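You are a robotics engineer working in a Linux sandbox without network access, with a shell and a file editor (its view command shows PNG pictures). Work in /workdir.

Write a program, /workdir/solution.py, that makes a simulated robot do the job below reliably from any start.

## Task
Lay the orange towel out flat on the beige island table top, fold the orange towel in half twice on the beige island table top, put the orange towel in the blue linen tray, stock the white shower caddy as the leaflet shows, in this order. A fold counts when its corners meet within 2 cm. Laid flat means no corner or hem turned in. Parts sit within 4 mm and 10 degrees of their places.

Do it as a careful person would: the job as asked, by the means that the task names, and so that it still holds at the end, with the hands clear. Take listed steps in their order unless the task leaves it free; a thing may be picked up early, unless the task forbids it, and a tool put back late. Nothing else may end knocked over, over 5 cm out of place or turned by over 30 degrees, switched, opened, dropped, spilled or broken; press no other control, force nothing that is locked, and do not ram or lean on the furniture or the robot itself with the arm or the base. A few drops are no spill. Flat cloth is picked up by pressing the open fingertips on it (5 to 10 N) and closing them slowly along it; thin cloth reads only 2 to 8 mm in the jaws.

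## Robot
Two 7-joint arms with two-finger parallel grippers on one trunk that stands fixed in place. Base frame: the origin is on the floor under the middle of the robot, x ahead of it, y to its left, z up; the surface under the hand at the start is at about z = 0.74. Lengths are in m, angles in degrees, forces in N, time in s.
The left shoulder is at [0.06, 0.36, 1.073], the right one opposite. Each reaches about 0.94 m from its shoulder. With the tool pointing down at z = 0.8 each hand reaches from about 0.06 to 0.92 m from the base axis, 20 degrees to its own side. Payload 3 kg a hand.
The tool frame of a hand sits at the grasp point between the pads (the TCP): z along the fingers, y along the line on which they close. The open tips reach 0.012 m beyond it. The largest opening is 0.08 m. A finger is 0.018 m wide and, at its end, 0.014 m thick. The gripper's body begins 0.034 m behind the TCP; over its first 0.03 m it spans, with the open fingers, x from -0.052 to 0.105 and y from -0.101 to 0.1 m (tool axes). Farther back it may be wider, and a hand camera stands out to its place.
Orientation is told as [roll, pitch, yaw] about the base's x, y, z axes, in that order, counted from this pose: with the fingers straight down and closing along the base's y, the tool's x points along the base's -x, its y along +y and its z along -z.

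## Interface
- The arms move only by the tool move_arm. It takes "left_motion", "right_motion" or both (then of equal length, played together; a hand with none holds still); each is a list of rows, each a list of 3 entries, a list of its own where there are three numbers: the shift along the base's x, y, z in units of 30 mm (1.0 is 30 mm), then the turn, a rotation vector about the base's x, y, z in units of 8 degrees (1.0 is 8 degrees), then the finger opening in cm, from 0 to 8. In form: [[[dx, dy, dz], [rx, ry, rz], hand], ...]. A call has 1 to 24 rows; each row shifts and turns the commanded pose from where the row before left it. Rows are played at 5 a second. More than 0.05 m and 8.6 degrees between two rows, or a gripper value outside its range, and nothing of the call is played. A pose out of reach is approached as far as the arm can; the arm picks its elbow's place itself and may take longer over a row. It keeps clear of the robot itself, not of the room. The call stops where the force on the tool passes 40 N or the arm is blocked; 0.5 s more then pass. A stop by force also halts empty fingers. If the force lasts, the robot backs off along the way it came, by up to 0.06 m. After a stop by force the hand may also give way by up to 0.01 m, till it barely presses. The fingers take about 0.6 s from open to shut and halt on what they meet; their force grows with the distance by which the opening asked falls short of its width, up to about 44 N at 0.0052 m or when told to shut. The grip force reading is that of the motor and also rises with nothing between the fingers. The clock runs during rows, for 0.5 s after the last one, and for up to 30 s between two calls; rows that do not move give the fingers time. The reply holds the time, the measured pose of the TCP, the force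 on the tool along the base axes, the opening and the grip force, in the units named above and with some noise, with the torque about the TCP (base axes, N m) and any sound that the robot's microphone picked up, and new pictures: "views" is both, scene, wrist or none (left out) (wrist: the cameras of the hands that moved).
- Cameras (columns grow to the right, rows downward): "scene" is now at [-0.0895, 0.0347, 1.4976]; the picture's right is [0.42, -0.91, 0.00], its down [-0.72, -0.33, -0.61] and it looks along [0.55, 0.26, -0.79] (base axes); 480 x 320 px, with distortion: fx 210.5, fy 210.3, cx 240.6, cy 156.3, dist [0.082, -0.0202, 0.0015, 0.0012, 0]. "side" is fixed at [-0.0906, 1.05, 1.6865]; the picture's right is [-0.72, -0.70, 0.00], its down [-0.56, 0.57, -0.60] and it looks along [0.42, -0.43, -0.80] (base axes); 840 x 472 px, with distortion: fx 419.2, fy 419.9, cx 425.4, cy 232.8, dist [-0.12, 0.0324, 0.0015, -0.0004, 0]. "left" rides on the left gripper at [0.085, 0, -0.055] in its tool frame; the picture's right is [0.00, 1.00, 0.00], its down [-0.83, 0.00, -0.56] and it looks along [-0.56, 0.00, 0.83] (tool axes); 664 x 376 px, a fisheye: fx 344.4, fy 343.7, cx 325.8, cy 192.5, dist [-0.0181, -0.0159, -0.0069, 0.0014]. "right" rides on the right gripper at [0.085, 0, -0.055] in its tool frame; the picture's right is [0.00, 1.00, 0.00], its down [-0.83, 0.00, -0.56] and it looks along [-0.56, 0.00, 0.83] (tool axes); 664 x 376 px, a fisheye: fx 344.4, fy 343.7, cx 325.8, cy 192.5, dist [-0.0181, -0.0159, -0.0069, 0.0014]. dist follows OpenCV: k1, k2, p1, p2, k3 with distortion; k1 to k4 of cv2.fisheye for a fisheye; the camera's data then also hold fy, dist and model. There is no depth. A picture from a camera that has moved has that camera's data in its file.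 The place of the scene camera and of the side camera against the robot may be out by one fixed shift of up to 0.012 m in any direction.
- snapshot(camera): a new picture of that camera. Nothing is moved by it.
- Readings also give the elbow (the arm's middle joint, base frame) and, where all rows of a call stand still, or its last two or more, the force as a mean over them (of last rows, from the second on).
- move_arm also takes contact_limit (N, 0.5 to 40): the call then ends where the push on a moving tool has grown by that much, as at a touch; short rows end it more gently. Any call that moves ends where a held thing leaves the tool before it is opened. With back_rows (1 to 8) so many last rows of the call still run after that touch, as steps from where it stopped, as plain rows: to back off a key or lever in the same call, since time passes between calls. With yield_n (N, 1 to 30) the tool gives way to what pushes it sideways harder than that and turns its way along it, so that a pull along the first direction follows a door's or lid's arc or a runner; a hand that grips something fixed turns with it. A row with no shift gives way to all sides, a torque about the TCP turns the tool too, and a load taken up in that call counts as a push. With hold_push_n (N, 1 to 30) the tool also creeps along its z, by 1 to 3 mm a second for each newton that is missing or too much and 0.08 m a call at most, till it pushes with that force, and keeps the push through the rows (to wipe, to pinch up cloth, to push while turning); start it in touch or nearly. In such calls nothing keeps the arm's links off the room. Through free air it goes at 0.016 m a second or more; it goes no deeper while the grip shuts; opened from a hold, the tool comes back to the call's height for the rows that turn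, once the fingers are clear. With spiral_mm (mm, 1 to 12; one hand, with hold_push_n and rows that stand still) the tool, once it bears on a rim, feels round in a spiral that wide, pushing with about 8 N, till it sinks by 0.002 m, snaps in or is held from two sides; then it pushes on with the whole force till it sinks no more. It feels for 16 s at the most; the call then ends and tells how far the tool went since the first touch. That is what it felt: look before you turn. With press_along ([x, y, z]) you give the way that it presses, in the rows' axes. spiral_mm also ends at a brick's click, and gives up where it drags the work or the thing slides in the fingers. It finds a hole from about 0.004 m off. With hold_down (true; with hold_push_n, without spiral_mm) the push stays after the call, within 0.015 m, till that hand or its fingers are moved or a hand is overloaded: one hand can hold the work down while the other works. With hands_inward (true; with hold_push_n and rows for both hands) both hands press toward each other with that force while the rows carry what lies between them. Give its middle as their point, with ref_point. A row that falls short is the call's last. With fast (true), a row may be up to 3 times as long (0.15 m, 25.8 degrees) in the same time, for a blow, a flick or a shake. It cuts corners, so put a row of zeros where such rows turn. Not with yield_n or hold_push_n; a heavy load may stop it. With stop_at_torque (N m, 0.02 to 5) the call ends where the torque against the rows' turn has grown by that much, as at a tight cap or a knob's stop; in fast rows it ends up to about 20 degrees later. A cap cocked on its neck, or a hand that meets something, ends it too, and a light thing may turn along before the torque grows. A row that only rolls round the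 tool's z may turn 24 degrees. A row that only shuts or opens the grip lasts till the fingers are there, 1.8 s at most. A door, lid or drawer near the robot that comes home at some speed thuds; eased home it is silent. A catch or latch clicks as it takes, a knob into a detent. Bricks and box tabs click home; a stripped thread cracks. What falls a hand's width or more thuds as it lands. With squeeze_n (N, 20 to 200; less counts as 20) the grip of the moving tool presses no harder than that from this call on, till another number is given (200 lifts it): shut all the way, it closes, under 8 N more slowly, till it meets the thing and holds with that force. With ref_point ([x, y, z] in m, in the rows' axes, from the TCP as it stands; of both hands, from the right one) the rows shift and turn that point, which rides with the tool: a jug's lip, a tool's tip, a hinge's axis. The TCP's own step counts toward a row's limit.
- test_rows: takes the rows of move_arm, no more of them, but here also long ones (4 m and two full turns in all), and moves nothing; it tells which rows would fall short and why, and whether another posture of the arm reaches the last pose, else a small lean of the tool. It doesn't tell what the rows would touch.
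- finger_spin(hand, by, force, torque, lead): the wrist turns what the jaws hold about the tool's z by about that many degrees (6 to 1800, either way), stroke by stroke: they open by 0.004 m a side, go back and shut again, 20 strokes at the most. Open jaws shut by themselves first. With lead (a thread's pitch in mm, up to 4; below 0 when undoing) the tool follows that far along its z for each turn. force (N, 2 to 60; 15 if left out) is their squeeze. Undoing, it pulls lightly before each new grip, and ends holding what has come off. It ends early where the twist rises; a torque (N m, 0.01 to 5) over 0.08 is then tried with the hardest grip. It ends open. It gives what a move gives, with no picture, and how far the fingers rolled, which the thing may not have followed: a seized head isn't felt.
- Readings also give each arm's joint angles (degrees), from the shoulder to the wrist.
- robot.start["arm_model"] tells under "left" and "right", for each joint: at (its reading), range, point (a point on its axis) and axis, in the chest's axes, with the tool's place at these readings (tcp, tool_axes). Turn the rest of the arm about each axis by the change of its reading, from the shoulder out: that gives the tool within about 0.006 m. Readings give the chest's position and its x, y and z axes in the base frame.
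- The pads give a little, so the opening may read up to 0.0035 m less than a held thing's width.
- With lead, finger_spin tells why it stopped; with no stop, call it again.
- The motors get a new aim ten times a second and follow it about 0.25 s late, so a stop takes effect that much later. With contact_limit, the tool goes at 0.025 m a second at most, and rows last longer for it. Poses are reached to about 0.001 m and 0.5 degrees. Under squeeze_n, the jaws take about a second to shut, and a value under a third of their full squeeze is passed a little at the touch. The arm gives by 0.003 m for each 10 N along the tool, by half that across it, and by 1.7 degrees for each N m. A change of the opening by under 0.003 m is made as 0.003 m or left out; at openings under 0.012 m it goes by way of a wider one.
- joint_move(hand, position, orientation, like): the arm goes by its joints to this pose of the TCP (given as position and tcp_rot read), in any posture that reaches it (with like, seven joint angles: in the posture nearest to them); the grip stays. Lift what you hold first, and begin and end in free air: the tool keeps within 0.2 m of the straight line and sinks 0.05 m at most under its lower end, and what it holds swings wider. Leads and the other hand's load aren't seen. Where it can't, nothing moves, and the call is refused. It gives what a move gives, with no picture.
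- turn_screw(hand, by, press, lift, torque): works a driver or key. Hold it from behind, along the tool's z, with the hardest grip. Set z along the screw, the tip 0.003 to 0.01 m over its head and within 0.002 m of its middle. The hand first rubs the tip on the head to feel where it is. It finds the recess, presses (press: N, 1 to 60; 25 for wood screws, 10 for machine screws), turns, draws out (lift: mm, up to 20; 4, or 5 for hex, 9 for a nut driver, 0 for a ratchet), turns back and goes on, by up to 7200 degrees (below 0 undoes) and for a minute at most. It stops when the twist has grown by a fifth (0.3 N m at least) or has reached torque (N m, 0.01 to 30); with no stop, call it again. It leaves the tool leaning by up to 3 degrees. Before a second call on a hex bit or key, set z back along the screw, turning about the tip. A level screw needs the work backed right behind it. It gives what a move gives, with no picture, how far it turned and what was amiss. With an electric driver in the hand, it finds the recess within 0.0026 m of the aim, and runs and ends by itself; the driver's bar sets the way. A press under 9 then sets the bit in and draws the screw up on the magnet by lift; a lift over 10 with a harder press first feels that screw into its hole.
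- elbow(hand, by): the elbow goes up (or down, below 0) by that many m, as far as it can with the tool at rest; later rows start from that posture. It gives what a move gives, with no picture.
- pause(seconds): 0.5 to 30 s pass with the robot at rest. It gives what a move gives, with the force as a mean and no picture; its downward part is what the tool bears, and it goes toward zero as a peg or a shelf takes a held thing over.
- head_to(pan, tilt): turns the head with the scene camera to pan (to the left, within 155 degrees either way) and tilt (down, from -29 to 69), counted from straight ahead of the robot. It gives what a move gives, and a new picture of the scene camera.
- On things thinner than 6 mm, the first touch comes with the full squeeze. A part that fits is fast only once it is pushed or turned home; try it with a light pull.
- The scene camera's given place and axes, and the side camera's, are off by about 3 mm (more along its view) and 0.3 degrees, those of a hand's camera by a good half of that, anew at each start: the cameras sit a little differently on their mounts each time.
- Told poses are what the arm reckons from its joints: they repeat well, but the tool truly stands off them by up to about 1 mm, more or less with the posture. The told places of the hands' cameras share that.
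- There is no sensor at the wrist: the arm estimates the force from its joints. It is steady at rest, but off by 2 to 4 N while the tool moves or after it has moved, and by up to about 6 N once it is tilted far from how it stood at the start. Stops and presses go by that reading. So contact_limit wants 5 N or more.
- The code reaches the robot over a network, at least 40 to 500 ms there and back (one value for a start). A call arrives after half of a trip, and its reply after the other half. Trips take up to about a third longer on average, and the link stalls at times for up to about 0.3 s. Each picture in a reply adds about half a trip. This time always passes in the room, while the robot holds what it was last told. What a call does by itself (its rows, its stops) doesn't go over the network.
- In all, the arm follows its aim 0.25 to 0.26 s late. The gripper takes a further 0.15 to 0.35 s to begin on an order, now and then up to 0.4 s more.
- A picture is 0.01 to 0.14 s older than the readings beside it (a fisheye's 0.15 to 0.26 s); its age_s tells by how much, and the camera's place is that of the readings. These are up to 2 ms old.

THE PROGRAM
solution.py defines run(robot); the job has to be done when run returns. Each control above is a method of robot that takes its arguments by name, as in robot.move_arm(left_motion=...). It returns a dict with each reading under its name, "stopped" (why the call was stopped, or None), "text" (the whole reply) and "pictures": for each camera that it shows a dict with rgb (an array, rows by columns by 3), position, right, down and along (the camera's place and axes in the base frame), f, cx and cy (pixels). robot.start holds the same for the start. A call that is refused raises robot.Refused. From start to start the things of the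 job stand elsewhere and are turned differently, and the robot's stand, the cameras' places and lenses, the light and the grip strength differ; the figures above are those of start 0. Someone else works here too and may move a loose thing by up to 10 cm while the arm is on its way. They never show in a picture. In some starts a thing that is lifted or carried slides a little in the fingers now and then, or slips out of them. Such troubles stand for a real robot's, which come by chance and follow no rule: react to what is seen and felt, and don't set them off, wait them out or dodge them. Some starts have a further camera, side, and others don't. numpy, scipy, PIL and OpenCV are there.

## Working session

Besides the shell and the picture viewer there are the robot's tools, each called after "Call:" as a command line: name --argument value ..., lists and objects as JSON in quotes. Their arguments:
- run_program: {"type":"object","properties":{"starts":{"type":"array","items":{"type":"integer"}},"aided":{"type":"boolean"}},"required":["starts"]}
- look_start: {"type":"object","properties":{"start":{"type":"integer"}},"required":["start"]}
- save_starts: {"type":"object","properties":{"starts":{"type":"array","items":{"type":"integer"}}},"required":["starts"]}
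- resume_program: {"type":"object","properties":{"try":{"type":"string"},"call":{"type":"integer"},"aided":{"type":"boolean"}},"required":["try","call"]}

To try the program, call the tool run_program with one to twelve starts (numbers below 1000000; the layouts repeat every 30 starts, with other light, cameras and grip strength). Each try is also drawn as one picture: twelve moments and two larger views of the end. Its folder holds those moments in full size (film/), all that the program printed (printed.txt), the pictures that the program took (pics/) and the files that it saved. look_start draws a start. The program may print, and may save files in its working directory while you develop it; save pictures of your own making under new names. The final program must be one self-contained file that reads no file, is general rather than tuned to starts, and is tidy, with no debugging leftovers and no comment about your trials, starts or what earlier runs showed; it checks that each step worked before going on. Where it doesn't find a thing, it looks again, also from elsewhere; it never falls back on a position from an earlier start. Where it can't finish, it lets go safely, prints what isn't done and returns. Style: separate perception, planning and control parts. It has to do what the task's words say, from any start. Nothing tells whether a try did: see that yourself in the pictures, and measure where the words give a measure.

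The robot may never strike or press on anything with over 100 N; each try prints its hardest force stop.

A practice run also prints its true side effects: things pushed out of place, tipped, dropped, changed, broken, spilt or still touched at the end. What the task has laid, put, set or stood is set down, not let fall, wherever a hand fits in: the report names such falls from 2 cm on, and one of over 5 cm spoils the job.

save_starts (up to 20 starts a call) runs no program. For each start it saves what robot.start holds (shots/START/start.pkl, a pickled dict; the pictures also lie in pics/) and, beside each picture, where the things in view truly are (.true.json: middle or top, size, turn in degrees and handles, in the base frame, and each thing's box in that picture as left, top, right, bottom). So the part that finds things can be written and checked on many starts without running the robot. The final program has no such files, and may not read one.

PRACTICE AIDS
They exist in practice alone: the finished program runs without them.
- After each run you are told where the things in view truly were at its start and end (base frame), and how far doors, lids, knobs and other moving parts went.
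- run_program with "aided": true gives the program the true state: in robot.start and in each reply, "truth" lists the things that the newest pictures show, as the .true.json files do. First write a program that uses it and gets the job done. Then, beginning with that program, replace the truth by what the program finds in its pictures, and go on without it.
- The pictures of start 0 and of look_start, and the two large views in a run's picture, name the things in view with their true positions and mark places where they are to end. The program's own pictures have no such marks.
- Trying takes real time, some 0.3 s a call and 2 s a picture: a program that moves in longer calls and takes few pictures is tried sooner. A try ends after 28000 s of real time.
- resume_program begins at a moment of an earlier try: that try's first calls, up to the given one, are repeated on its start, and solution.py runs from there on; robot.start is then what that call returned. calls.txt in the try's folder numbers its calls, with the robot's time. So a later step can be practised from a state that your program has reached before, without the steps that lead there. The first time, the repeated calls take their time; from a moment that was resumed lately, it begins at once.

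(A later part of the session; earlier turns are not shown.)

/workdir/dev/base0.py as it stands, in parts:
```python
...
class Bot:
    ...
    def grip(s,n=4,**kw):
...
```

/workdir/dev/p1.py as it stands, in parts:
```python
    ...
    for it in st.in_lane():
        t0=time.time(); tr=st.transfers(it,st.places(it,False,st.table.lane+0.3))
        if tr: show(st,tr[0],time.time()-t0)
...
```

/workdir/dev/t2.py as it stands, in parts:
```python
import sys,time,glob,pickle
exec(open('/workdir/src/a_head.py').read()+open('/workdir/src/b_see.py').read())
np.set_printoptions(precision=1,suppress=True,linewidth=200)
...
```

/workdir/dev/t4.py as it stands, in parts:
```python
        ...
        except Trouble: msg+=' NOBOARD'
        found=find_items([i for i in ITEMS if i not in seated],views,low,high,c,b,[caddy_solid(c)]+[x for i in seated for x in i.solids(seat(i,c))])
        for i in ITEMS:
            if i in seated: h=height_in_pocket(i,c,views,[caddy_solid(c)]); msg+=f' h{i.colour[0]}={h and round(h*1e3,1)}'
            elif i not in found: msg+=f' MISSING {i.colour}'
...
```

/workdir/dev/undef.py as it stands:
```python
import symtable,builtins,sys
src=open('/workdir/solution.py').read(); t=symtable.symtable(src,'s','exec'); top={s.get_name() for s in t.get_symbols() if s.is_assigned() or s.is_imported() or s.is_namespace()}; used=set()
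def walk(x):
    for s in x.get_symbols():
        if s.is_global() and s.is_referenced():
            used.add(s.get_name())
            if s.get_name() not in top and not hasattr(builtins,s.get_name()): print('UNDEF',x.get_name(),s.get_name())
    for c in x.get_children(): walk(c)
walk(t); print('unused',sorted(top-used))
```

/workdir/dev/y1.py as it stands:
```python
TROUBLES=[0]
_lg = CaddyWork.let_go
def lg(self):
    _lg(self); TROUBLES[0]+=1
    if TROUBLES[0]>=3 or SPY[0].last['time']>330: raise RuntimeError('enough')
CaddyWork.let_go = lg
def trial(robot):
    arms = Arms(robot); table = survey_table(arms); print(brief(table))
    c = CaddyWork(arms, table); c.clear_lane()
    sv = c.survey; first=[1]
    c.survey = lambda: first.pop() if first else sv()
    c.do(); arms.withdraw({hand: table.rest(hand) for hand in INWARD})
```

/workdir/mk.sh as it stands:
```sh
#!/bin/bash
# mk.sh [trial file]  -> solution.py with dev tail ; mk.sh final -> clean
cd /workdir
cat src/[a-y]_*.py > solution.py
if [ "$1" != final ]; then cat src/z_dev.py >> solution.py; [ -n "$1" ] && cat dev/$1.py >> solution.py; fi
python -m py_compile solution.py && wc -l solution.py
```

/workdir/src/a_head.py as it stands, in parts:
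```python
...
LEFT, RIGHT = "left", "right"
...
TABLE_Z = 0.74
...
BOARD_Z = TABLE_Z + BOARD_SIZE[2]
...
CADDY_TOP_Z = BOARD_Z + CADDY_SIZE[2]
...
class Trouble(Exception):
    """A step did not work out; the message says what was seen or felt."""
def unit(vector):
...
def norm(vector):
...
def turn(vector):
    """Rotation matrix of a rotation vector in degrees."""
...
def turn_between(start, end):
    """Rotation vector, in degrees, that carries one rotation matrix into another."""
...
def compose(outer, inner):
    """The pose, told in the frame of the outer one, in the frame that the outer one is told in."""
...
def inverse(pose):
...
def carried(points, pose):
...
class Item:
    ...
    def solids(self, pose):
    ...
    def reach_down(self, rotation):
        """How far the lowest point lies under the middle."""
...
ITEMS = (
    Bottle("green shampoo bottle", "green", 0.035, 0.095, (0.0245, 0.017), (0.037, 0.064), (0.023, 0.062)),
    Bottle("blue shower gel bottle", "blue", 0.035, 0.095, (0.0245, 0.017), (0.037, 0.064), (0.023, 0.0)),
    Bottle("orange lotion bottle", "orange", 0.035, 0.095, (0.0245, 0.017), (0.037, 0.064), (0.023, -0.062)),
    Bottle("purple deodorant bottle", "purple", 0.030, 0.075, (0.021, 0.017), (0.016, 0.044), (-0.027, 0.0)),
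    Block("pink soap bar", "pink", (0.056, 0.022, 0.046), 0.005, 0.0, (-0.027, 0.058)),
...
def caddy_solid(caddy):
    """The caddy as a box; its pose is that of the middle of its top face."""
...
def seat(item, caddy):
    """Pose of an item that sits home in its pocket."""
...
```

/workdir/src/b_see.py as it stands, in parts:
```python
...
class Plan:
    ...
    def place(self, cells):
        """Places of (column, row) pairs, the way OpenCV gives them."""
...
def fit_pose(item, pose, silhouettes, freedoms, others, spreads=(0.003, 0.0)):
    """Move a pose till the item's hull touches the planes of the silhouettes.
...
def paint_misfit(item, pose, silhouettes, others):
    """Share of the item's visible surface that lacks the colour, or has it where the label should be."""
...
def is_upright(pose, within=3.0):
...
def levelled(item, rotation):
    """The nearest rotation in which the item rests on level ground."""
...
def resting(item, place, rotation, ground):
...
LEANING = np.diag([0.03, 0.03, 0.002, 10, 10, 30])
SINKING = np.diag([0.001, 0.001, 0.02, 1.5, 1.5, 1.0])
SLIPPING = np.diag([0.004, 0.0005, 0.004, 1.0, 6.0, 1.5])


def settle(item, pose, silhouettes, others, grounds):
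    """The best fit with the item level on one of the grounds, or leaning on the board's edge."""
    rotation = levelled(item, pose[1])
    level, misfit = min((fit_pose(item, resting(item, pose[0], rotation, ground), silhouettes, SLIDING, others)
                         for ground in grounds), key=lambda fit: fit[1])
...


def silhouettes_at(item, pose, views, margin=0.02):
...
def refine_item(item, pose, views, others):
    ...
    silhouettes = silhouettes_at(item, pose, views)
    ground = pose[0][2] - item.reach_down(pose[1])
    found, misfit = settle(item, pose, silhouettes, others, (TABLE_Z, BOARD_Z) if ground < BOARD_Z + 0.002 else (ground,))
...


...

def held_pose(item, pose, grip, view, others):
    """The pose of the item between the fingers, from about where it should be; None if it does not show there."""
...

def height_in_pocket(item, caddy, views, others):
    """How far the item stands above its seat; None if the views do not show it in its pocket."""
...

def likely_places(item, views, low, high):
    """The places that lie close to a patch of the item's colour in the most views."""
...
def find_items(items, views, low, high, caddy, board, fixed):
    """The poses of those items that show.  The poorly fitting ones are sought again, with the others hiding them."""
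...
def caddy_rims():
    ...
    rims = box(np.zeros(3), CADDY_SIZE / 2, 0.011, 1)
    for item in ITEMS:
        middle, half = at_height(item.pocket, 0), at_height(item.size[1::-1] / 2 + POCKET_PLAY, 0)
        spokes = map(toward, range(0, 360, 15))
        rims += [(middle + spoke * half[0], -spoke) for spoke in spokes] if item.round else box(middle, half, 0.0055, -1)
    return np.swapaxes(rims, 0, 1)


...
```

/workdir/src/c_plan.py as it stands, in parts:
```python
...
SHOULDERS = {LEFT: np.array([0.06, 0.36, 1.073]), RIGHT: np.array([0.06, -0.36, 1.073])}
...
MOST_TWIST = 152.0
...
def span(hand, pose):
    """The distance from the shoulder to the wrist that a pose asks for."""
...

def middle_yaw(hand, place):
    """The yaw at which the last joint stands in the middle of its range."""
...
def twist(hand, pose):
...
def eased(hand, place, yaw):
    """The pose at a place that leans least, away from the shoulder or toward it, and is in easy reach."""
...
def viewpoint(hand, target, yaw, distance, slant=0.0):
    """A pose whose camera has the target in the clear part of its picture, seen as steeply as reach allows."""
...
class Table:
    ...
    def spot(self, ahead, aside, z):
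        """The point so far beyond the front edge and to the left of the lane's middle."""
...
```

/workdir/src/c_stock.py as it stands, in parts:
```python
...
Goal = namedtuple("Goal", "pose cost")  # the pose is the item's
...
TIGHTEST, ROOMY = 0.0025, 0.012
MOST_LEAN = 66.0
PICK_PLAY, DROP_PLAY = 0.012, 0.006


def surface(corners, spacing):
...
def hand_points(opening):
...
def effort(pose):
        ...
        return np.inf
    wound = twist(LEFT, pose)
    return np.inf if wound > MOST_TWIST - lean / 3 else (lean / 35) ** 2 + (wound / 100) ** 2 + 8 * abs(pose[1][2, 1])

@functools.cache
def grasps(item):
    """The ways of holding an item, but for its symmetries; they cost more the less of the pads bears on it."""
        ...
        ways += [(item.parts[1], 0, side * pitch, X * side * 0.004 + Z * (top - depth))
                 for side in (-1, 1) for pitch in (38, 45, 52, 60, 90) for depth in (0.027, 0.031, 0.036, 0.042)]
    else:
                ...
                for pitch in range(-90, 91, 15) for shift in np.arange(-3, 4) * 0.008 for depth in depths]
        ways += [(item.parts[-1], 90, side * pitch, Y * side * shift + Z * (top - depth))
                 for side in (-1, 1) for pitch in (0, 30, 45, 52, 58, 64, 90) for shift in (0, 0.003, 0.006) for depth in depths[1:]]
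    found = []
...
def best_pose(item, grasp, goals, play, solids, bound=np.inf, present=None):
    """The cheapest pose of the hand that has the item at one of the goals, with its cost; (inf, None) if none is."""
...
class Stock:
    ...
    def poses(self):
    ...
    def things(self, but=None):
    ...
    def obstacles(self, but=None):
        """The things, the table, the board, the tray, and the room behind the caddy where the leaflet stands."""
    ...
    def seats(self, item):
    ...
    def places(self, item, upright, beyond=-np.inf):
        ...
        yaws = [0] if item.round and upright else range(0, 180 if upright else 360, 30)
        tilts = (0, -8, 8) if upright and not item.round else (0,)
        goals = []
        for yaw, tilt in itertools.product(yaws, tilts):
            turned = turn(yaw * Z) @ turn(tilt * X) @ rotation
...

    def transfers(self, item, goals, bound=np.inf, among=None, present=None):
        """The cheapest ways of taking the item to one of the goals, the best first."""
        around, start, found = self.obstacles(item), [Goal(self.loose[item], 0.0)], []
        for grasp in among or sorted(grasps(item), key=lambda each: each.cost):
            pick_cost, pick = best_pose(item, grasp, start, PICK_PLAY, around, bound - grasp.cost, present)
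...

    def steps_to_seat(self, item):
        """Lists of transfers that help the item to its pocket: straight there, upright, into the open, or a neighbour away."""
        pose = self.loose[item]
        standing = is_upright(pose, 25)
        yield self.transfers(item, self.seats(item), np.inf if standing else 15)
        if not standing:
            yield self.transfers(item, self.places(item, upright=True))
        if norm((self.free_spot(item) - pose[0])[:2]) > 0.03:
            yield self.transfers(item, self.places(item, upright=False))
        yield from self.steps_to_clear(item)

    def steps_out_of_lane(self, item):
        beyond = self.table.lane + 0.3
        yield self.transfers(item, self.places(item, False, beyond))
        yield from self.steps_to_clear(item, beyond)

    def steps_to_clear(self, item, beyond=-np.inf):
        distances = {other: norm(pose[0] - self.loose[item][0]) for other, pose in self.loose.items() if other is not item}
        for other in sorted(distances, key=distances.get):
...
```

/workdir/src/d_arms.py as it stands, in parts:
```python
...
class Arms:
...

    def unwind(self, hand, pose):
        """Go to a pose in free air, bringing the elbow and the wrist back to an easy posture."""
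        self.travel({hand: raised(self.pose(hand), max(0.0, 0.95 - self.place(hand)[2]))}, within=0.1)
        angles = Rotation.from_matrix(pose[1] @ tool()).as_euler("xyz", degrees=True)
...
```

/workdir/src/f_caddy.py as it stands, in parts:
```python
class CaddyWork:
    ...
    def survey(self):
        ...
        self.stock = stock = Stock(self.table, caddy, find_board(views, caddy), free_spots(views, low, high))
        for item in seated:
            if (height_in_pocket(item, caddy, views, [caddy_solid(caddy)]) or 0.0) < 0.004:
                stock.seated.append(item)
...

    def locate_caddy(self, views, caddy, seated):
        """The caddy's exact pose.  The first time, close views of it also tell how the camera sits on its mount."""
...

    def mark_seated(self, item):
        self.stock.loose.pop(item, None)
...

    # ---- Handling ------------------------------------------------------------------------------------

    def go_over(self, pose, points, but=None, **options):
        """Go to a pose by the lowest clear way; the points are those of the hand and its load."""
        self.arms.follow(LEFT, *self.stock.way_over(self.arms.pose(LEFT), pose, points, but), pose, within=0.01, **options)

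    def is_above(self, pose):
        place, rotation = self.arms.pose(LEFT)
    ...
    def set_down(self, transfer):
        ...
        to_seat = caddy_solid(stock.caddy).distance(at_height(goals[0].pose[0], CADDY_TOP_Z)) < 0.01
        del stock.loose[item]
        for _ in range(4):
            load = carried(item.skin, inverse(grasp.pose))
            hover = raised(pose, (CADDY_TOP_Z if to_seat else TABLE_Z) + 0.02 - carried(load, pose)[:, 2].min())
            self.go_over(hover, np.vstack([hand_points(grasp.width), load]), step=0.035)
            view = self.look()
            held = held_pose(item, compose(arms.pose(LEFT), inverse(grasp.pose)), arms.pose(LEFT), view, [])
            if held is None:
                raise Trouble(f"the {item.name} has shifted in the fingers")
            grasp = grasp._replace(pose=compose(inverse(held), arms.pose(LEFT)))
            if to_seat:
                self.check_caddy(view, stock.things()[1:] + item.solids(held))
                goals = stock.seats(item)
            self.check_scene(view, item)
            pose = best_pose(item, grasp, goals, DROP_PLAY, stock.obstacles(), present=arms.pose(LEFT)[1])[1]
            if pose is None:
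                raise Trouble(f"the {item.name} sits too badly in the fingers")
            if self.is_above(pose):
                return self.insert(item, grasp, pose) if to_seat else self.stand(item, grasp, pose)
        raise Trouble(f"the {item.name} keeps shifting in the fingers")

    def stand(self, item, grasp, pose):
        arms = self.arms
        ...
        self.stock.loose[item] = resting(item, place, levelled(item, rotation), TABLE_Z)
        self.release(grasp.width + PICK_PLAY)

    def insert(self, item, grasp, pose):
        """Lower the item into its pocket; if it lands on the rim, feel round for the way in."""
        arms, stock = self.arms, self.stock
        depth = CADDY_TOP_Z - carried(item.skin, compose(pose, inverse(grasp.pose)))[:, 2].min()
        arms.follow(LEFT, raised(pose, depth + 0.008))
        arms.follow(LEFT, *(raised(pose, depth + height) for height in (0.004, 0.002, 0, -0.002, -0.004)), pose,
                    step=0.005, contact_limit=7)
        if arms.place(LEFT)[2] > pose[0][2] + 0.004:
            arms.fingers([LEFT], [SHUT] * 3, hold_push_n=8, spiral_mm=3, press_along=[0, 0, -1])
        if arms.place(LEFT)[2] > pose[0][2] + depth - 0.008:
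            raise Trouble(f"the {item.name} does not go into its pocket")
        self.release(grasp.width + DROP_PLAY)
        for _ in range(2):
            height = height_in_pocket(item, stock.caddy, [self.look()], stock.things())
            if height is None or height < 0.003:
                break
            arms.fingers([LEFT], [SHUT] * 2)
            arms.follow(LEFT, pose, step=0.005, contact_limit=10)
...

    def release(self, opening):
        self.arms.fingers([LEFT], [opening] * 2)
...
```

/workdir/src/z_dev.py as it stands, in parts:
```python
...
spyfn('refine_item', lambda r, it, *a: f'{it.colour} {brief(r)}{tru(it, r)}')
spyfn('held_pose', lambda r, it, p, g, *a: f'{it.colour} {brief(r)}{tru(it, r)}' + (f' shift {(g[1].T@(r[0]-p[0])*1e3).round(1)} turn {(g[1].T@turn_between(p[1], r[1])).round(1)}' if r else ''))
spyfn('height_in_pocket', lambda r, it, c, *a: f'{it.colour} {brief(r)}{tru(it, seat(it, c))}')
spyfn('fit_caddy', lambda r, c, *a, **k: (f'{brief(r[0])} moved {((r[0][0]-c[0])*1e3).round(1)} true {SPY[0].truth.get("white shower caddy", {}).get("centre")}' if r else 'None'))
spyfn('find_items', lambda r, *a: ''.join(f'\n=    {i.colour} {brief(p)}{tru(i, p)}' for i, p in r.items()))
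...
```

```bash
cd /workdir && python - <<'E'
def sub(p,*pairs):
    s=open(p).read()
    for a,b in pairs:
        if isinstance(a,tuple):
            i=s.index(a[0]); j=s.index(a[1],i); s=s[:i]+b+s[j:]
        else:
            assert s.count(a)==1,(a,s.count(a)); s=s.replace(a,b)
    open(p,'w').write(s)
open('dev/ed.py','w').write('''def sub(p,*pairs):
    p='/workdir/src/'+p; s=open(p).read()
    for a,b in pairs:
        if isinstance(a,tuple):
            assert s.count(a[0])==1,(a[0],s.count(a[0]))
            i=s.index(a[0]); j=s.index(a[1],i+1) if a[1] else len(s); s=s[:i]+b+s[j:]
        else:
            assert s.count(a)==1,(a,s.count(a)); s=s.replace(a,b)
    open(p,'w').write(s)
''')
sub('src/b_see.py',
 (("SINKING =","\n\n\ndef settle"),'''SINKING = np.diag([0.001, 0.001, 0.02, 1.5, 1.5, 1.0])
COCKING = np.diag([0.01, 0.001, 0.02, 2.0, 20.0, 1.0])
SLIPPING = np.diag([0.006, 0.0005, 0.006, 0.2, 10.0, 0.2])


def along_axes(freedoms, rotation):
    """Freedoms that are told along the axes of a frame, in the base's axes."""
    return np.hstack([freedoms[:, :3] @ rotation.T, freedoms[:, 3:] @ rotation.T])'''),
 (("    ground = pose[0][2] - item.reach_down(pose[1])","    sound ="),'''    if pose[0][2] - item.reach_down(pose[1]) > BOARD_Z + 0.003:
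        found, misfit = fit_pose(item, pose, silhouettes, LEANING * (1, 1, 3, 0.3, 0.3, 0.1), others)
    else:
        found, misfit = settle(item, pose, silhouettes, others, (TABLE_Z, BOARD_Z))
'''),
 (("def held_pose(","def likely_places"),'''def held_pose(item, pose, grip, view):
    """The pose of the item between the fingers: the given one, unless the view shows a slip; None if it shows neither."""
    silhouettes = silhouettes_at(item, pose, [view], 0.025)
    found, misfit = fit_pose(item, pose, silhouettes, along_axes(SLIPPING, grip[1]), [], (0.006, 0.002, 0.0))
    if misfit < 0.35 and norm(carried(item.skin, found) - carried(item.skin, pose)).max() > 0.009:
        return found
    return pose if paint_misfit(item, pose, silhouettes, []) < 0.3 else None


def pose_in_pocket(item, caddy, views, others):
    """The pose of an item that stands in its pocket, home or not, upright or cocked; None if it does not show there."""
    home = seat(item, caddy)
    silhouettes = silhouettes_at(item, raised(home, 0.01), views)
    tries = [(raised(home, height), SINKING, 0.0) for height in (0.0, 0.015)]
    tries += [((home[0] + Z * 0.015, home[1] @ turn(tilt * Y)), along_axes(COCKING, home[1]), 0.25)
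              for tilt in (() if item.round else (-25, 25))]
    fits = []
    for start, freedoms, doubt in tries:
        found, misfit = fit_pose(item, start, silhouettes, freedoms, others)
        fits.append((misfit + paint_misfit(item, found, silhouettes, others) + doubt, found))
    misfit, found = min(fits, key=lambda fit: fit[0])
    return found if misfit < 0.8 and norm((found[0] - home[0])[:2]) < 0.012 else None


def is_home(item, pose, caddy, within):
    return pose is not None and pose[0][2] < seat(item, caddy)[0][2] + within and is_upright(pose, 8)


'''))
sub('src/c_plan.py',
 ("def middle_yaw(",'''def wrist_bend(hand, pose):
    """The angle of the sixth joint that a pose asks for while the elbow stands upright."""
    along = pose[1][:, 2]
    back = pose[0] - 0.207 * along - SHOULDERS[hand]
    outward = unit(back * (1, 1, 0))
    slope = np.arctan2(along[2], along @ outward)
    ahead, up = back @ outward + 0.088 * np.sin(slope), back[2] - 0.088 * np.cos(slope)
    length = np.hypot(ahead, up)
    forearm = np.arctan2(up, ahead) - np.arccos(np.clip((0.393 ** 2 - 0.327 ** 2 + length ** 2) / (0.786 * length), -1, 1))
    return np.degrees(forearm - slope) - 12


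def middle_yaw('''))
sub('src/c_stock.py',
 (("    wound = twist(LEFT, pose)","@functools.cache"),'''    wound, bend = twist(LEFT, pose), wrist_bend(LEFT, pose)
    if wound > MOST_TWIST - lean / 3 or bend < LEAST_BEND:
        return np.inf
    cramp = max(0.0, 10 - bend) / 15 + max(0.0, 0.30 - span(LEFT, pose)) / 0.03
    return (lean / 35) ** 2 + (wound / 100) ** 2 + cramp ** 2 + 8 * abs(pose[1][2, 1])


'''),
 ("MOST_LEAN = 66.0","MOST_LEAN, LEAST_BEND = 66.0, -22.0"),
 ("for pitch in (38, 45, 52, 60, 90) for depth","for pitch in (38, 45, 52, 60, 90, 105, 120) for depth"),
 ("        ways += [(item.parts[-1], 90, side * pitch, Y * side * shift + Z * (top - depth))\n                 for side in (-1, 1) for pitch in (0, 30, 45, 52, 58, 64, 90) for shift in (0, 0.003, 0.006) for depth in depths[1:]]",
  "        ways += [(item.parts[-1], 90, side * pitch, Y * side * shift + Z * (top - depth)) for side in (-1, 1)\n                 for pitch in (0, 30, 45, 52, 58, 64, 90, 110) for shift in (0, 0.004, 0.008, 0.01) for depth in depths[1:]]"),
 ("tilts = (0, -8, 8) if","tilts = (0, -6, 6, -12, 12) if"),
 (("    def steps_to_seat(","    def steps_to_clear"),'''    def steps_to_seat(self, item):
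        """Lists of transfers that help the item to its pocket: upright, straight there, into the open, or a neighbour away."""
        pose = self.loose[item]
        if not is_upright(pose, 40):
            yield self.transfers(item, self.places(item, upright=True))
        yield self.transfers(item, self.seats(item))
        if norm((self.free_spot(item) - pose[0])[:2]) > 0.03:
            yield self.transfers(item, self.places(item, upright=False))
        yield from self.steps_to_clear(item)

    def steps_out_of_lane(self, item):
        beyond = self.table.lane + 0.3
        for upright in (True, False):
            yield self.transfers(item, self.places(item, upright, beyond))
        yield from self.steps_to_clear(item, beyond)

'''))
sub('src/f_caddy.py',
 (("        for item in seated:\n","    def locate_caddy"),'''        for item in ITEMS:
            self.note_pocket(item, pose_in_pocket(item, caddy, views, stock.things()), 0.004)
        sought = [item for item in ITEMS if item not in stock.poses()]
        stock.loose |= find_items(sought, views, low, high, caddy, stock.board, stock.things())

'''),
 (("    def mark_seated(","    # ---- Handling"),'''    def note_pocket(self, item, pose, within):
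        """Count an item that is seen in its pocket as seated if it sits home, else as loose."""
        if is_home(item, pose, self.stock.caddy, within):
            self.stock.seated.append(item)
        elif pose is not None:
            self.stock.loose[item] = pose

    def check_all(self):
        """Make sure that every item is seen to sit home."""
        stock = self.stock
        views = [self.arms.look_from(LEFT, viewpoint(LEFT, stock.caddy[0] + Z * 0.02, yaw, 0.21, 45), height=0.89, grip=OPEN)
                 for yaw in (-35, 35)]
        for item in ITEMS:
            if not is_home(item, pose_in_pocket(item, stock.caddy, views, stock.things(item)), stock.caddy, 0.004):
                raise Trouble(f"the {item.name} does not sit home")
        return True

'''),
 ('''        """Go to a pose by the lowest clear way; the points are those of the hand and its load."""
''','''        """Go to a pose by the lowest clear way; the points are those of the hand and its load."""
        if self.arms.is_wound(LEFT) and norm((self.arms.place(LEFT) - pose[0])[:2]) > 0.06:
            self.arms.unwind(LEFT, eased(LEFT, self.table.spot(0.2, 0.35, 1.02), 0), 1.02)
'''),
 (("        del stock.loose[item]\n","    def stand("),'''        del stock.loose[item]
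        for _ in range(6):
            load = carried(item.skin, inverse(grasp.pose))
            hover = raised(pose, (CADDY_TOP_Z if to_seat else TABLE_Z) + 0.02 - carried(load, pose)[:, 2].min())
            self.go_over(hover, np.vstack([hand_points(grasp.width), load]), step=0.035)
            view = self.look()
            held = held_pose(item, compose(arms.pose(LEFT), inverse(grasp.pose)), arms.pose(LEFT), view)
            if held is None:
                raise Trouble(f"the {item.name} has shifted in the fingers")
            grasp = grasp._replace(pose=compose(inverse(held), arms.pose(LEFT)))
            if to_seat:
                self.check_caddy(view, stock.things()[1:] + item.solids(held))
                goals = stock.seats(item)
            self.check_scene(view, item)
            pose = best_pose(item, grasp, goals, DROP_PLAY, stock.obstacles(), present=arms.pose(LEFT)[1])[1]
            if pose is None:
                raise Trouble(f"the {item.name} sits too badly in the fingers")
            if self.is_above(pose) and (self.insert if to_seat else self.stand)(item, grasp, pose):
                return
        raise Trouble(f"the {item.name} could not be set down in its place")

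'''),
 ('''        self.release(grasp.width + PICK_PLAY)

''','''        self.release(grasp.width + PICK_PLAY)
        return True

'''),
 (("    def insert(","    def release("),'''    def insert(self, item, grasp, pose):
        """Lower the item into its pocket, feeling round for it if it lands on the rim; returns whether it went in."""
        arms, stock = self.arms, self.stock
        depth = CADDY_TOP_Z - carried(item.skin, compose(pose, inverse(grasp.pose)))[:, 2].min()
        arms.follow(LEFT, raised(pose, depth + 0.008))
        arms.follow(LEFT, *(raised(pose, depth + height) for height in (0.004, 0.002, 0, -0.002, -0.004)), pose,
                    step=0.005, contact_limit=7)
        if arms.place(LEFT)[2] > pose[0][2] + depth - 0.008:
            arms.fingers([LEFT], [SHUT] * 3, hold_push_n=5, spiral_mm=4, press_along=[0, 0, -1])
        if arms.place(LEFT)[2] > pose[0][2] + depth - 0.008 or norm(turn_between(arms.pose(LEFT)[1], pose[1])) > 5:
            arms.follow(LEFT, raised(arms.pose(LEFT), depth + 0.01), step=0.02)
            return False
        self.release(grasp.width + DROP_PLAY)
        self.note_pocket(item, pose_in_pocket(item, stock.caddy, [self.look()], stock.things()) or seat(item, stock.caddy), 0.009)
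        return True

'''))
sub('src/d_arms.py',
 ("def unwind(self, hand, pose):","def unwind(self, hand, pose, height=0.95):"),
 ("max(0.0, 0.95 - self.place(hand)[2])","max(0.0, height - self.place(hand)[2])"))
sub('src/z_dev.py',
 (("spyfn('held_pose'","spyfn('fit_caddy'"),'''spyfn('held_pose', lambda r, it, p, g, *a: f'{it.colour} {"SAME" if r is p else "SLIP"} {brief(r)}{tru(it, r)}' + (f' shift {(g[1].T@(r[0]-p[0])*1e3).round(1)} turn {(g[1].T@turn_between(p[1], r[1])).round(1)}' if r else ''))
spyfn('pose_in_pocket', lambda r, it, c, *a: f'{it.colour} ' + (f'h={(r[0]-seat(it, c)[0])[2]*1e3:.1f} z={r[1][:,2].round(2)}' if r else 'None') + tru(it, seat(it, c)))
'''))
s=open('dev/t4.py').read()
s=s.replace("h=height_in_pocket(i,c,views,[caddy_solid(c)]); msg+=f' h{i.colour[0]}={h and round(h*1e3,1)}'","h=pose_in_pocket(i,c,views,[caddy_solid(c)]); msg+=f' h{i.colour[0]}={h and round((h[0]-seat(i,c)[0])[2]*1e3,1)}'")
s=s.replace("        found=find_items","        msg+=''.join(' FALSEPOCKET '+i.colour for i in ITEMS if i not in seated and pose_in_pocket(i,c,views,[caddy_solid(c)]))\n        found=find_items")
open('dev/t4.py','w').write(s)
s=open('dev/p1.py').read()
s=s.replace("tr=st.transfers(it,st.places(it,False,st.table.lane+0.3))","tr=next((l for l in st.steps_out_of_lane(it) if l),None)")
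open('dev/p1.py','w').write(s)
E
cd dev; (python p1.py $(seq 0 14) > ../tmp/pa.txt &  python p1.py $(seq 15 29) > ../tmp/pb.txt; wait); cat ../tmp/pa.txt ../tmp/pb.txt | cut -c1-120
```

```text
[59, 59, 59, 60, 686, 612]
0
    blu c9.7 g[-4,0,20]0.0 pick[0,38,91] r6 drop[0,-52,-90] r10 -> [0.54 0.26] up1.00 0.2s
    pin c12.1 g[24,0,21]3.2 pick[0,18,-70] r12 drop[0,30,90] r5 d4 5.2s
1
    pur c21.7 g[-4,0,10]0.0 pick[0,52,-90] r4 drop[0,-38,-15] r12 -> [0.36 0.9 ] up1.00 0.1s
    blu c6.2 g[-4,0,20]0.0 pick[0,0,-92] r4 drop[0,0,-92] r9 -> [0.54 0.26] up0.00 0.8s
    blu c7.8 g[-4,0,20]0.0 pick[0,45,-92] r7 drop[0,-45,-90] r12 -> [0.54 0.26] up1.00 0.2s
2
    gre c8.4 g[-4,0,20]0.0 pick[0,52,-93] r6 drop[0,-38,-15] r12 -> [0.47 0.94] up1.00 0.2s
    pin c10.4 g[24,0,21]3.2 pick[0,14,31] r12 drop[0,30,90] r5 d4 4.0s
3
    ora c9.8 g[-4,0,20]0.0 pick[0,38,92] r7 drop[0,-52,-15] r10 -> [0.42 0.94] up1.00 0.2s
4
5
    pur c13.9 g[4,0,-5]0.0 pick[0,30,-101] r4 drop[0,30,109] r4 -> [0.41 0.88] up0.00 0.4s
    gre c10.3 g[-4,0,12]0.0 pick[0,30,-88] r7 drop[0,-60,-60] r10 d6 0.5s
    pur c14.2 g[-4,0,10]0.0 pick[0,45,-71] r3 drop[0,-45,-30] r9 d4 1.3s
    pin c10.7 g[24,0,21]3.2 pick[0,16,10] r12 drop[0,30,90] r5 d4 4.1s
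    yel c20.3 g[-24,0,14]5.1 pick[0,-30,-68] r4 drop[0,-30,90] r6 d12 0.9s
6
    yel c1.8 g[0,0,5]0.2 pick[0,0,12] r12 drop[0,0,12] r12 -> [0.54 0.26] up1.00 3.6s
   STUCK yellow
7
    pur c9.6 g[-4,0,10]0.0 pick[0,52,-90] r4 drop[0,-38,-45] r12 -> [0.55 0.59] up1.00 0.2s
8
    blu c9.3 g[-4,0,20]0.0 pick[0,45,90] r6 drop[0,-45,-90] r12 -> [0.53 0.23] up1.00 0.3s
    pin c9.5 g[0,10,11]1.4 pick[0,-45,-18] r6 drop[0,45,-60] r12 -> [0.53 0.23] up1.00 1.5s
9
10
11
    gre c7.7 g[-4,0,20]0.0 pick[0,52,-88] r7 drop[0,-38,-15] r12 -> [0.42 0.94] up1.00 0.2s
    yel c2.1 g[0,-4,-1]0.3 pick[0,0,-2] r10 drop[0,0,-2] r10 -> [0.54 0.26] up1.00 1.6s
12
    pin c9.0 g[0,8,17]1.3 pick[0,-38,-4] r8 drop[0,52,-90] r12 -> [0.54 0.26] up1.00 2.0s
   STUCK pink
13
    pur c10.5 g[-4,0,10]0.0 pick[0,52,-82] r4 drop[0,-38,-15] r12 -> [0.4  0.99] up1.00 0.2s
14
    ora c9.2 g[-4,0,20]0.0 pick[0,38,87] r7 drop[0,-52,-15] r10 -> [0.42 0.94] up1.00 0.2s
[59, 59, 59, 60, 686, 612]
15
16
17
    pur c11.5 g[-4,0,10]0.0 pick[0,38,92] r4 drop[0,-52,-15] r12 -> [0.39 0.88] up1.00 0.2s
    blu c9.6 g[-4,0,16]0.0 pick[0,30,-88] r4 drop[0,30,-88] r7 -> [0.55 0.36] up0.00 0.6s
    blu c7.8 g[-4,0,20]0.0 pick[0,45,-88] r7 drop[0,-45,-75] r12 -> [0.55 0.36] up1.00 0.2s
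18
    yel c6.6 g[0,-10,-9]2.5 pick[0,0,-44] r8 drop[0,0,-44] r8 -> [0.53 0.23] up0.00 1.3s
    yel c14.8 g[0,-10,5]2.7 pick[0,45,-44] r5 drop[0,-33,-90] r8 -> [0.53 0.23] up0.98 0.9s
19
    pur c6.9 g[-4,0,10]0.0 pick[0,0,90] r7 drop[0,0,90] r7 -> [0.36 0.9 ] up0.00 0.5s
    blu c11.5 g[-4,0,20]0.0 pick[0,38,-90] r6 drop[0,-52,-90] r10 -> [0.54 0.26] up1.00 0.3s
    pur c12.8 g[-4,0,6]0.0 pick[0,45,90] r4 drop[0,-45,-30] r9 d8 1.2s
    yel c14.1 g[24,0,12]4.1 pick[0,17,3] r12 drop[0,30,-90] r6 d14 1.9s
20
21
    yel c15.0 g[-24,0,12]4.1 pick[0,-17,55] r12 drop[0,-30,90] r6 d14 2.7s
22
    pin c11.8 g[24,0,21]3.2 pick[0,13,-32] r12 drop[0,30,90] r5 d4 4.4s
23
    gre c7.7 g[-4,0,20]0.0 pick[0,52,-90] r7 drop[0,-38,-15] r12 -> [0.48 0.91] up1.00 0.2s
    pin c11.5 g[0,10,11]1.5 pick[0,-26,-83] r6 drop[0,58,-30] r11 -> [0.54 0.27] up0.99 1.3s
24
    blu c7.7 g[-4,0,20]0.0 pick[0,52,-93] r7 drop[0,-38,-15] r12 -> [0.45 0.89] up1.00 0.2s
25
    yel c5.2 g[0,10,-1]2.5 pick[0,0,13] r8 drop[0,0,13] r8 -> [0.54 0.26] up0.00 0.5s
    yel c22.1 g[0,10,-1]2.1 pick[0,-26,13] r5 drop[0,52,-90] r4 -> [0.54 0.26] up0.98 0.3s
   STUCK yellow
26
    yel c9.4 g[0,10,-9]2.1 pick[0,20,-97] r6 drop[0,20,-37] r6 -> [0.55 0.59] up0.00 0.5s
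    yel c13.0 g[0,10,-1]2.1 pick[0,-26,-37] r5 drop[0,52,0] r11 -> [0.55 0.59] up0.98 0.4s
27
    pin c11.7 g[-24,0,21]3.2 pick[0,-18,65] r12 drop[0,-30,-90] r5 d4 5.0s
    yel c6.5 g[0,-10,-9]2.5 pick[0,0,-37] r7 drop[0,0,-37] r8 -> [0.55 0.59] up0.00 0.7s
   STUCK yellow
28
    pur c5.8 g[4,0,-5]0.0 pick[0,0,-87] r7 drop[0,0,3] r7 -> [0.42 0.94] up0.00 0.5s
    pur c3.6 g[4,0,-5]0.0 pick[0,0,3] r7 drop[0,0,3] r7 -> [0.54 0.26] up0.00 0.5s
   STUCK purple
    yel c14.1 g[24,0,12]4.1 pick[0,16,6] r12 drop[0,30,-90] r6 d14 3.3s
29
    yel c5.0 g[0,10,-9]2.5 pick[0,0,3] r8 drop[0,0,3] r8 -> [0.55 0.59] up0.00 0.6s
    yel c16.0 g[0,10,-1]2.1 pick[0,-26,3] r5 drop[0,52,0] r11 -> [0.55 0.59] up0.98 0.3s
```

```bash
cd /workdir/dev && python - <<'E'
from ed import sub
sub('c_stock.py',
 (("        goals = []\n","    def transfers("),'''        return [Goal(resting(item, spot, turn(yaw * Z) @ turn(tilt * X) @ rotation, TABLE_Z), abs(tilt) / 4)
                for yaw, tilt in itertools.product(yaws, tilts)]

    def stopovers(self, item, upright, beyond=-np.inf):
        """Places on the table, each dearer by what it costs to go on from it: upright if the item lies, else to its pocket."""
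        goals, around = self.places(item, upright, beyond), self.obstacles(item)
        standing = is_upright(goals[0].pose)
        onward = self.seats(item) if standing else self.places(item, True, beyond)

        @functools.cache
        def drop_cost(index):
            return best_pose(item, grasps(item)[index], onward, DROP_PLAY, around)[0]

        def onward_cost(pose):
            least = DEAD_END
            for index, grasp in enumerate(grasps(item)):
                if grasp.cost + (drop_cost(index) if standing else 0) < least:
                    cost = grasp.cost + best_pose(item, grasp, [Goal(pose, 0.0)], PICK_PLAY, around, least - grasp.cost)[0]
                    least = min(least, cost + drop_cost(index)) if cost < least else least
            return least

        costs = np.array([goal.cost + onward_cost(resting(item, goal.pose[0], levelled(item, goal.pose[1]), TABLE_Z))
                          for goal in goals])
        return [Goal(goal.pose, cost) for goal, cost in zip(goals, costs - costs.min())]

'''),
 ("for grasp in among or sorted(grasps(item), key=lambda each: each.cost):","for grasp in among or grasps(item):"),
 ("    return found\n","    return sorted(found, key=lambda grasp: grasp.cost)\n"),
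 ("PICK_PLAY, DROP_PLAY = 0.012, 0.006\n","PICK_PLAY, DROP_PLAY = 0.012, 0.006\nDEAD_END = 35.0\n"),
 ("yield self.transfers(item, self.places(item, upright=True))","yield self.transfers(item, self.stopovers(item, upright=True))"),
 ('''        if norm((self.free_spot(item) - pose[0])[:2]) > 0.03:
            yield self.transfers(item, self.places(item, upright=False))
''','''        if norm((self.free_spot(item) - pose[0])[:2]) > 0.03 or not is_upright(pose):
            yield self.transfers(item, self.stopovers(item, upright=False))
'''),
 ('''        for upright in (True, False):
            yield self.transfers(item, self.places(item, upright, beyond))
''','''        yield self.transfers(item, self.places(item, True, beyond), 15)
        yield self.transfers(item, self.stopovers(item, False, beyond))
'''))
E
(python p1.py 1 5 6 8 11 12 17 > ../tmp/pa.txt &  python p1.py 18 19 23 25 26 27 28 29 > ../tmp/pb.txt; wait); cat ../tmp/pa.txt ../tmp/pb.txt | cut -c1-120
```

```text
[59, 59, 59, 60, 686, 612]
1
    pur c27.2 g[-4,0,10]0.0 pick[0,52,-90] r4 drop[0,52,120] r4 -> [0.36 0.9 ] up0.00 1.6s
    blu c1.7 g[-4,0,20]0.0 pick[0,0,-92] r10 drop[0,0,-92] r9 -> [0.54 0.26] up0.00 3.9s
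    blu c6.8 g[-4,0,20]0.0 pick[0,45,-92] r7 drop[0,-45,-90] r12 -> [0.54 0.26] up1.00 2.0s
    pur c10.1 g[-4,0,10]0.0 pick[0,52,120] r4 drop[0,-38,-90] r12 -> [0.54 0.26] up1.00 2.8s
5
    pur c12.8 g[4,0,-5]0.0 pick[0,30,-101] r4 drop[0,30,-71] r3 -> [0.41 0.88] up0.00 1.5s
    gre c10.3 g[-4,0,12]0.0 pick[0,30,-88] r7 drop[0,-60,-60] r10 d6 1.9s
    pur c10.0 g[-4,0,10]0.0 pick[0,52,109] r4 drop[0,-38,-75] r12 -> [0.55 0.36] up1.00 2.1s
    pin c10.7 g[24,0,21]3.2 pick[0,16,10] r12 drop[0,30,90] r5 d4 3.6s
    yel c20.3 g[-24,0,14]5.1 pick[0,-30,-68] r4 drop[0,-30,90] r6 d12 0.8s
6
    yel c1.8 g[0,0,5]0.2 pick[0,0,12] r12 drop[0,0,-78] r12 -> [0.54 0.26] up1.00 8.2s
8
    blu c8.3 g[-4,0,20]0.0 pick[0,45,90] r6 drop[0,-45,-90] r12 -> [0.53 0.23] up1.00 2.2s
    pin c8.8 g[0,10,11]1.4 pick[0,-45,-18] r6 drop[0,45,-30] r12 -> [0.53 0.23] up1.00 6.8s
11
    gre c6.7 g[-4,0,20]0.0 pick[0,52,-88] r7 drop[0,-38,-15] r12 -> [0.42 0.94] up1.00 0.2s
    yel c1.2 g[0,-4,-1]0.3 pick[0,0,-2] r10 drop[0,0,-2] r10 -> [0.54 0.26] up1.00 6.0s
12
    pin c11.6 g[0,8,21]2.4 pick[0,-60,-4] r8 drop[0,18,0] r12 -> [0.54 0.26] up0.98 6.9s
17
    pur c10.5 g[-4,0,10]0.0 pick[0,38,92] r4 drop[0,-52,-15] r12 -> [0.39 0.88] up1.00 0.2s
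    blu c8.7 g[-4,0,16]0.0 pick[0,30,-88] r4 drop[0,30,-88] r7 -> [0.55 0.36] up0.00 3.8s
    blu c6.8 g[-4,0,20]0.0 pick[0,45,-88] r7 drop[0,-45,-75] r12 -> [0.55 0.36] up1.00 2.2s
[59, 59, 59, 60, 686, 612]
18
    yel c5.4 g[0,-10,-9]2.5 pick[0,0,-44] r8 drop[0,0,-44] r8 -> [0.53 0.23] up0.00 8.4s
    yel c14.1 g[0,-10,5]2.7 pick[0,45,-44] r5 drop[0,-33,-90] r8 -> [0.53 0.23] up0.98 5.1s
19
    pur c5.3 g[-4,0,10]0.0 pick[0,0,90] r7 drop[0,0,90] r7 -> [0.36 0.9 ] up0.00 1.8s
    blu c10.5 g[-4,0,20]0.0 pick[0,38,-90] r6 drop[0,-52,-90] r10 -> [0.54 0.26] up1.00 2.1s
    pur c12.8 g[-4,0,6]0.0 pick[0,45,90] r4 drop[0,-45,-30] r9 d8 4.1s
    yel c14.1 g[24,0,12]4.1 pick[0,17,3] r12 drop[0,30,-90] r6 d14 2.5s
23
    gre c6.7 g[-4,0,20]0.0 pick[0,52,-90] r7 drop[0,-38,-15] r12 -> [0.48 0.91] up1.00 0.2s
    pin c11.0 g[0,10,11]1.5 pick[0,-26,-83] r6 drop[0,58,-30] r11 -> [0.54 0.27] up0.99 6.4s
25
    yel c6.1 g[0,10,-1]2.5 pick[0,0,13] r8 drop[0,0,-77] r8 -> [0.54 0.26] up0.00 8.4s
    yel c35.1 g[0,10,5]2.7 pick[0,-26,-77] r5 drop[0,52,-90] r10 -> [0.54 0.26] up0.98 5.3s
   STUCK yellow
26
    yel c8.6 g[0,10,-9]2.1 pick[0,20,-97] r6 drop[0,20,-67] r6 -> [0.55 0.59] up0.00 3.5s
    yel c13.0 g[0,10,-1]2.1 pick[0,-26,-67] r5 drop[0,52,0] r11 -> [0.55 0.59] up0.98 5.3s
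27
    pin c11.7 g[-24,0,21]3.2 pick[0,-18,65] r12 drop[0,-30,-90] r5 d4 5.2s
    yel c7.1 g[0,-10,-9]2.5 pick[0,0,-37] r7 drop[0,0,-7] r8 -> [0.55 0.59] up0.00 7.9s
    yel c14.1 g[0,-10,5]2.7 pick[0,45,-7] r5 drop[0,-33,-60] r8 -> [0.55 0.59] up0.98 5.1s
28
    pur c6.7 g[-4,0,-5]0.0 pick[0,0,93] r7 drop[0,0,-27] r7 -> [0.42 0.94] up0.00 1.7s
    pur c6.1 g[-4,0,10]0.0 pick[0,0,-27] r7 drop[0,0,63] r7 -> [0.54 0.26] up0.00 5.1s
    pur c11.7 g[-4,0,6]0.0 pick[0,52,63] r3 drop[0,-38,-90] r11 -> [0.54 0.26] up1.00 3.0s
    yel c14.1 g[24,0,12]4.1 pick[0,16,6] r12 drop[0,30,-90] r6 d14 3.6s
29
    yel c5.9 g[0,10,-9]2.5 pick[0,0,3] r8 drop[0,0,-27] r8 -> [0.55 0.59] up0.00 8.0s
    yel c13.2 g[0,10,-1]2.1 pick[0,-26,-27] r5 drop[0,52,0] r11 -> [0.55 0.59] up0.98 4.5s
```

```bash
cd /workdir/dev && python - <<'E'
from ed import sub
sub('c_stock.py',
 ("def stopovers(self, item, upright, beyond=-np.inf):","def stopovers(self, item, upright, beyond=-np.inf, dead_ends=True):"),
 ("        return [Goal(goal.pose, cost) for goal, cost in zip(goals, costs - costs.min())]","        return [Goal(goal.pose, cost - costs.min()) for goal, cost in zip(goals, costs) if dead_ends or cost < DEAD_END]"),
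 (("        pose = self.loose[item]\n        if not is_upright(pose, 40)","    def steps_out_of_lane"),'''        if not is_upright(self.loose[item], 40):
            yield self.transfers(item, self.stopovers(item, upright=True))
        yield self.transfers(item, self.seats(item))
        yield self.transfers(item, self.stopovers(item, upright=False, dead_ends=False))
        yield from self.steps_to_clear(item)

'''),
 ("        distances = {other: norm(pose[0] - self.loose[item][0]) for other, pose in self.loose.items() if other is not item}",
  "        ends = np.array([self.loose[item][0], seat(item, self.caddy)[0]])\n        distances = {other: norm(pose[0] - ends).min() for other, pose in self.loose.items() if other is not item}"))
E
python p1.py 25; python t4.py 041 90,97,108 ; cd ..; sed -i "s/TROUBLES\[0\]>=3 or SPY\[0\].last\['time'\]>330/TROUBLES[0]>=4 or SPY[0].last['time']>420/" dev/y1.py; ./mk.sh y1; python dev/undef.py
```

```text
[59, 59, 59, 60, 686, 612]
25
    gre c1.1 g[0,0,46]1.0 pick[0,0,-22] r12 drop[0,0,-15] r12 d0 1.2s
    blu c1.1 g[0,0,46]1.0 pick[0,0,13] r12 drop[0,0,15] r12 d0 1.8s
    ora c1.0 g[0,0,46]1.0 pick[0,0,-1] r12 drop[0,0,0] r12 d0 1.5s
    pur c1.1 g[0,0,36]1.0 pick[0,0,-10] r12 drop[0,0,-15] r12 d0 1.7s
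    pin c10.9 g[-24,0,21]3.2 pick[0,-30,-35] r12 drop[0,-30,-90] r5 d4 4.9s
    yel c6.1 g[0,10,-1]2.5 pick[0,0,13] r8 drop[0,0,-77] r8 -> [0.54 0.26] up0.00 8.6s
    yel c35.1 g[0,10,5]2.7 pick[0,-26,-77] r5 drop[0,52,-90] r10 -> [0.54 0.26] up0.98 5.3s
    yel c1.6 g[0,0,5]0.2 pick[0,0,0] r12 drop[0,0,-60] r12 -> [0.54 0.26] up1.00 7.7s
    yel c13.6 g[24,0,12]4.1 pick[0,30,-60] r12 drop[0,30,-90] r6 d14 2.9s
90 0  board[1. 2.] green[1.1 2.6 0.5]t0 9s
90 1  board[ 1. -0.] hg=-1.0 hb=-2.0 ho=-0.7 hp=-1.0 hp=0.4 hy=-2.3 1s
90 2  board[1. 2.] hg=-1.0 hb=-2.4 ho=-0.6 hp=-1.1 hp=0.7 hy=-2.7 1s
97 0  board[1. 2.] 7s
97 1  board[1. 2.] 3s
108 0  board[-1.  2.] 4s
108 1  board[1. 2.] hg=-1.3 hb=-2.6 ho=-0.6 hp=-1.1 hp=0.7 yellow[ 1.2 -2.9  0. ]t90 2s
108 2  board[1. 2.] hg=-1.2 hb=-1.9 ho=-0.5 hp=-1.9 hp=0.7 yellow[ 0.7 -2.8  0. ]t90 3s
2120 solution.py
unused ['START', 'TRAY_FLOOR_Z', 'rect', 'run', 'trial']
```

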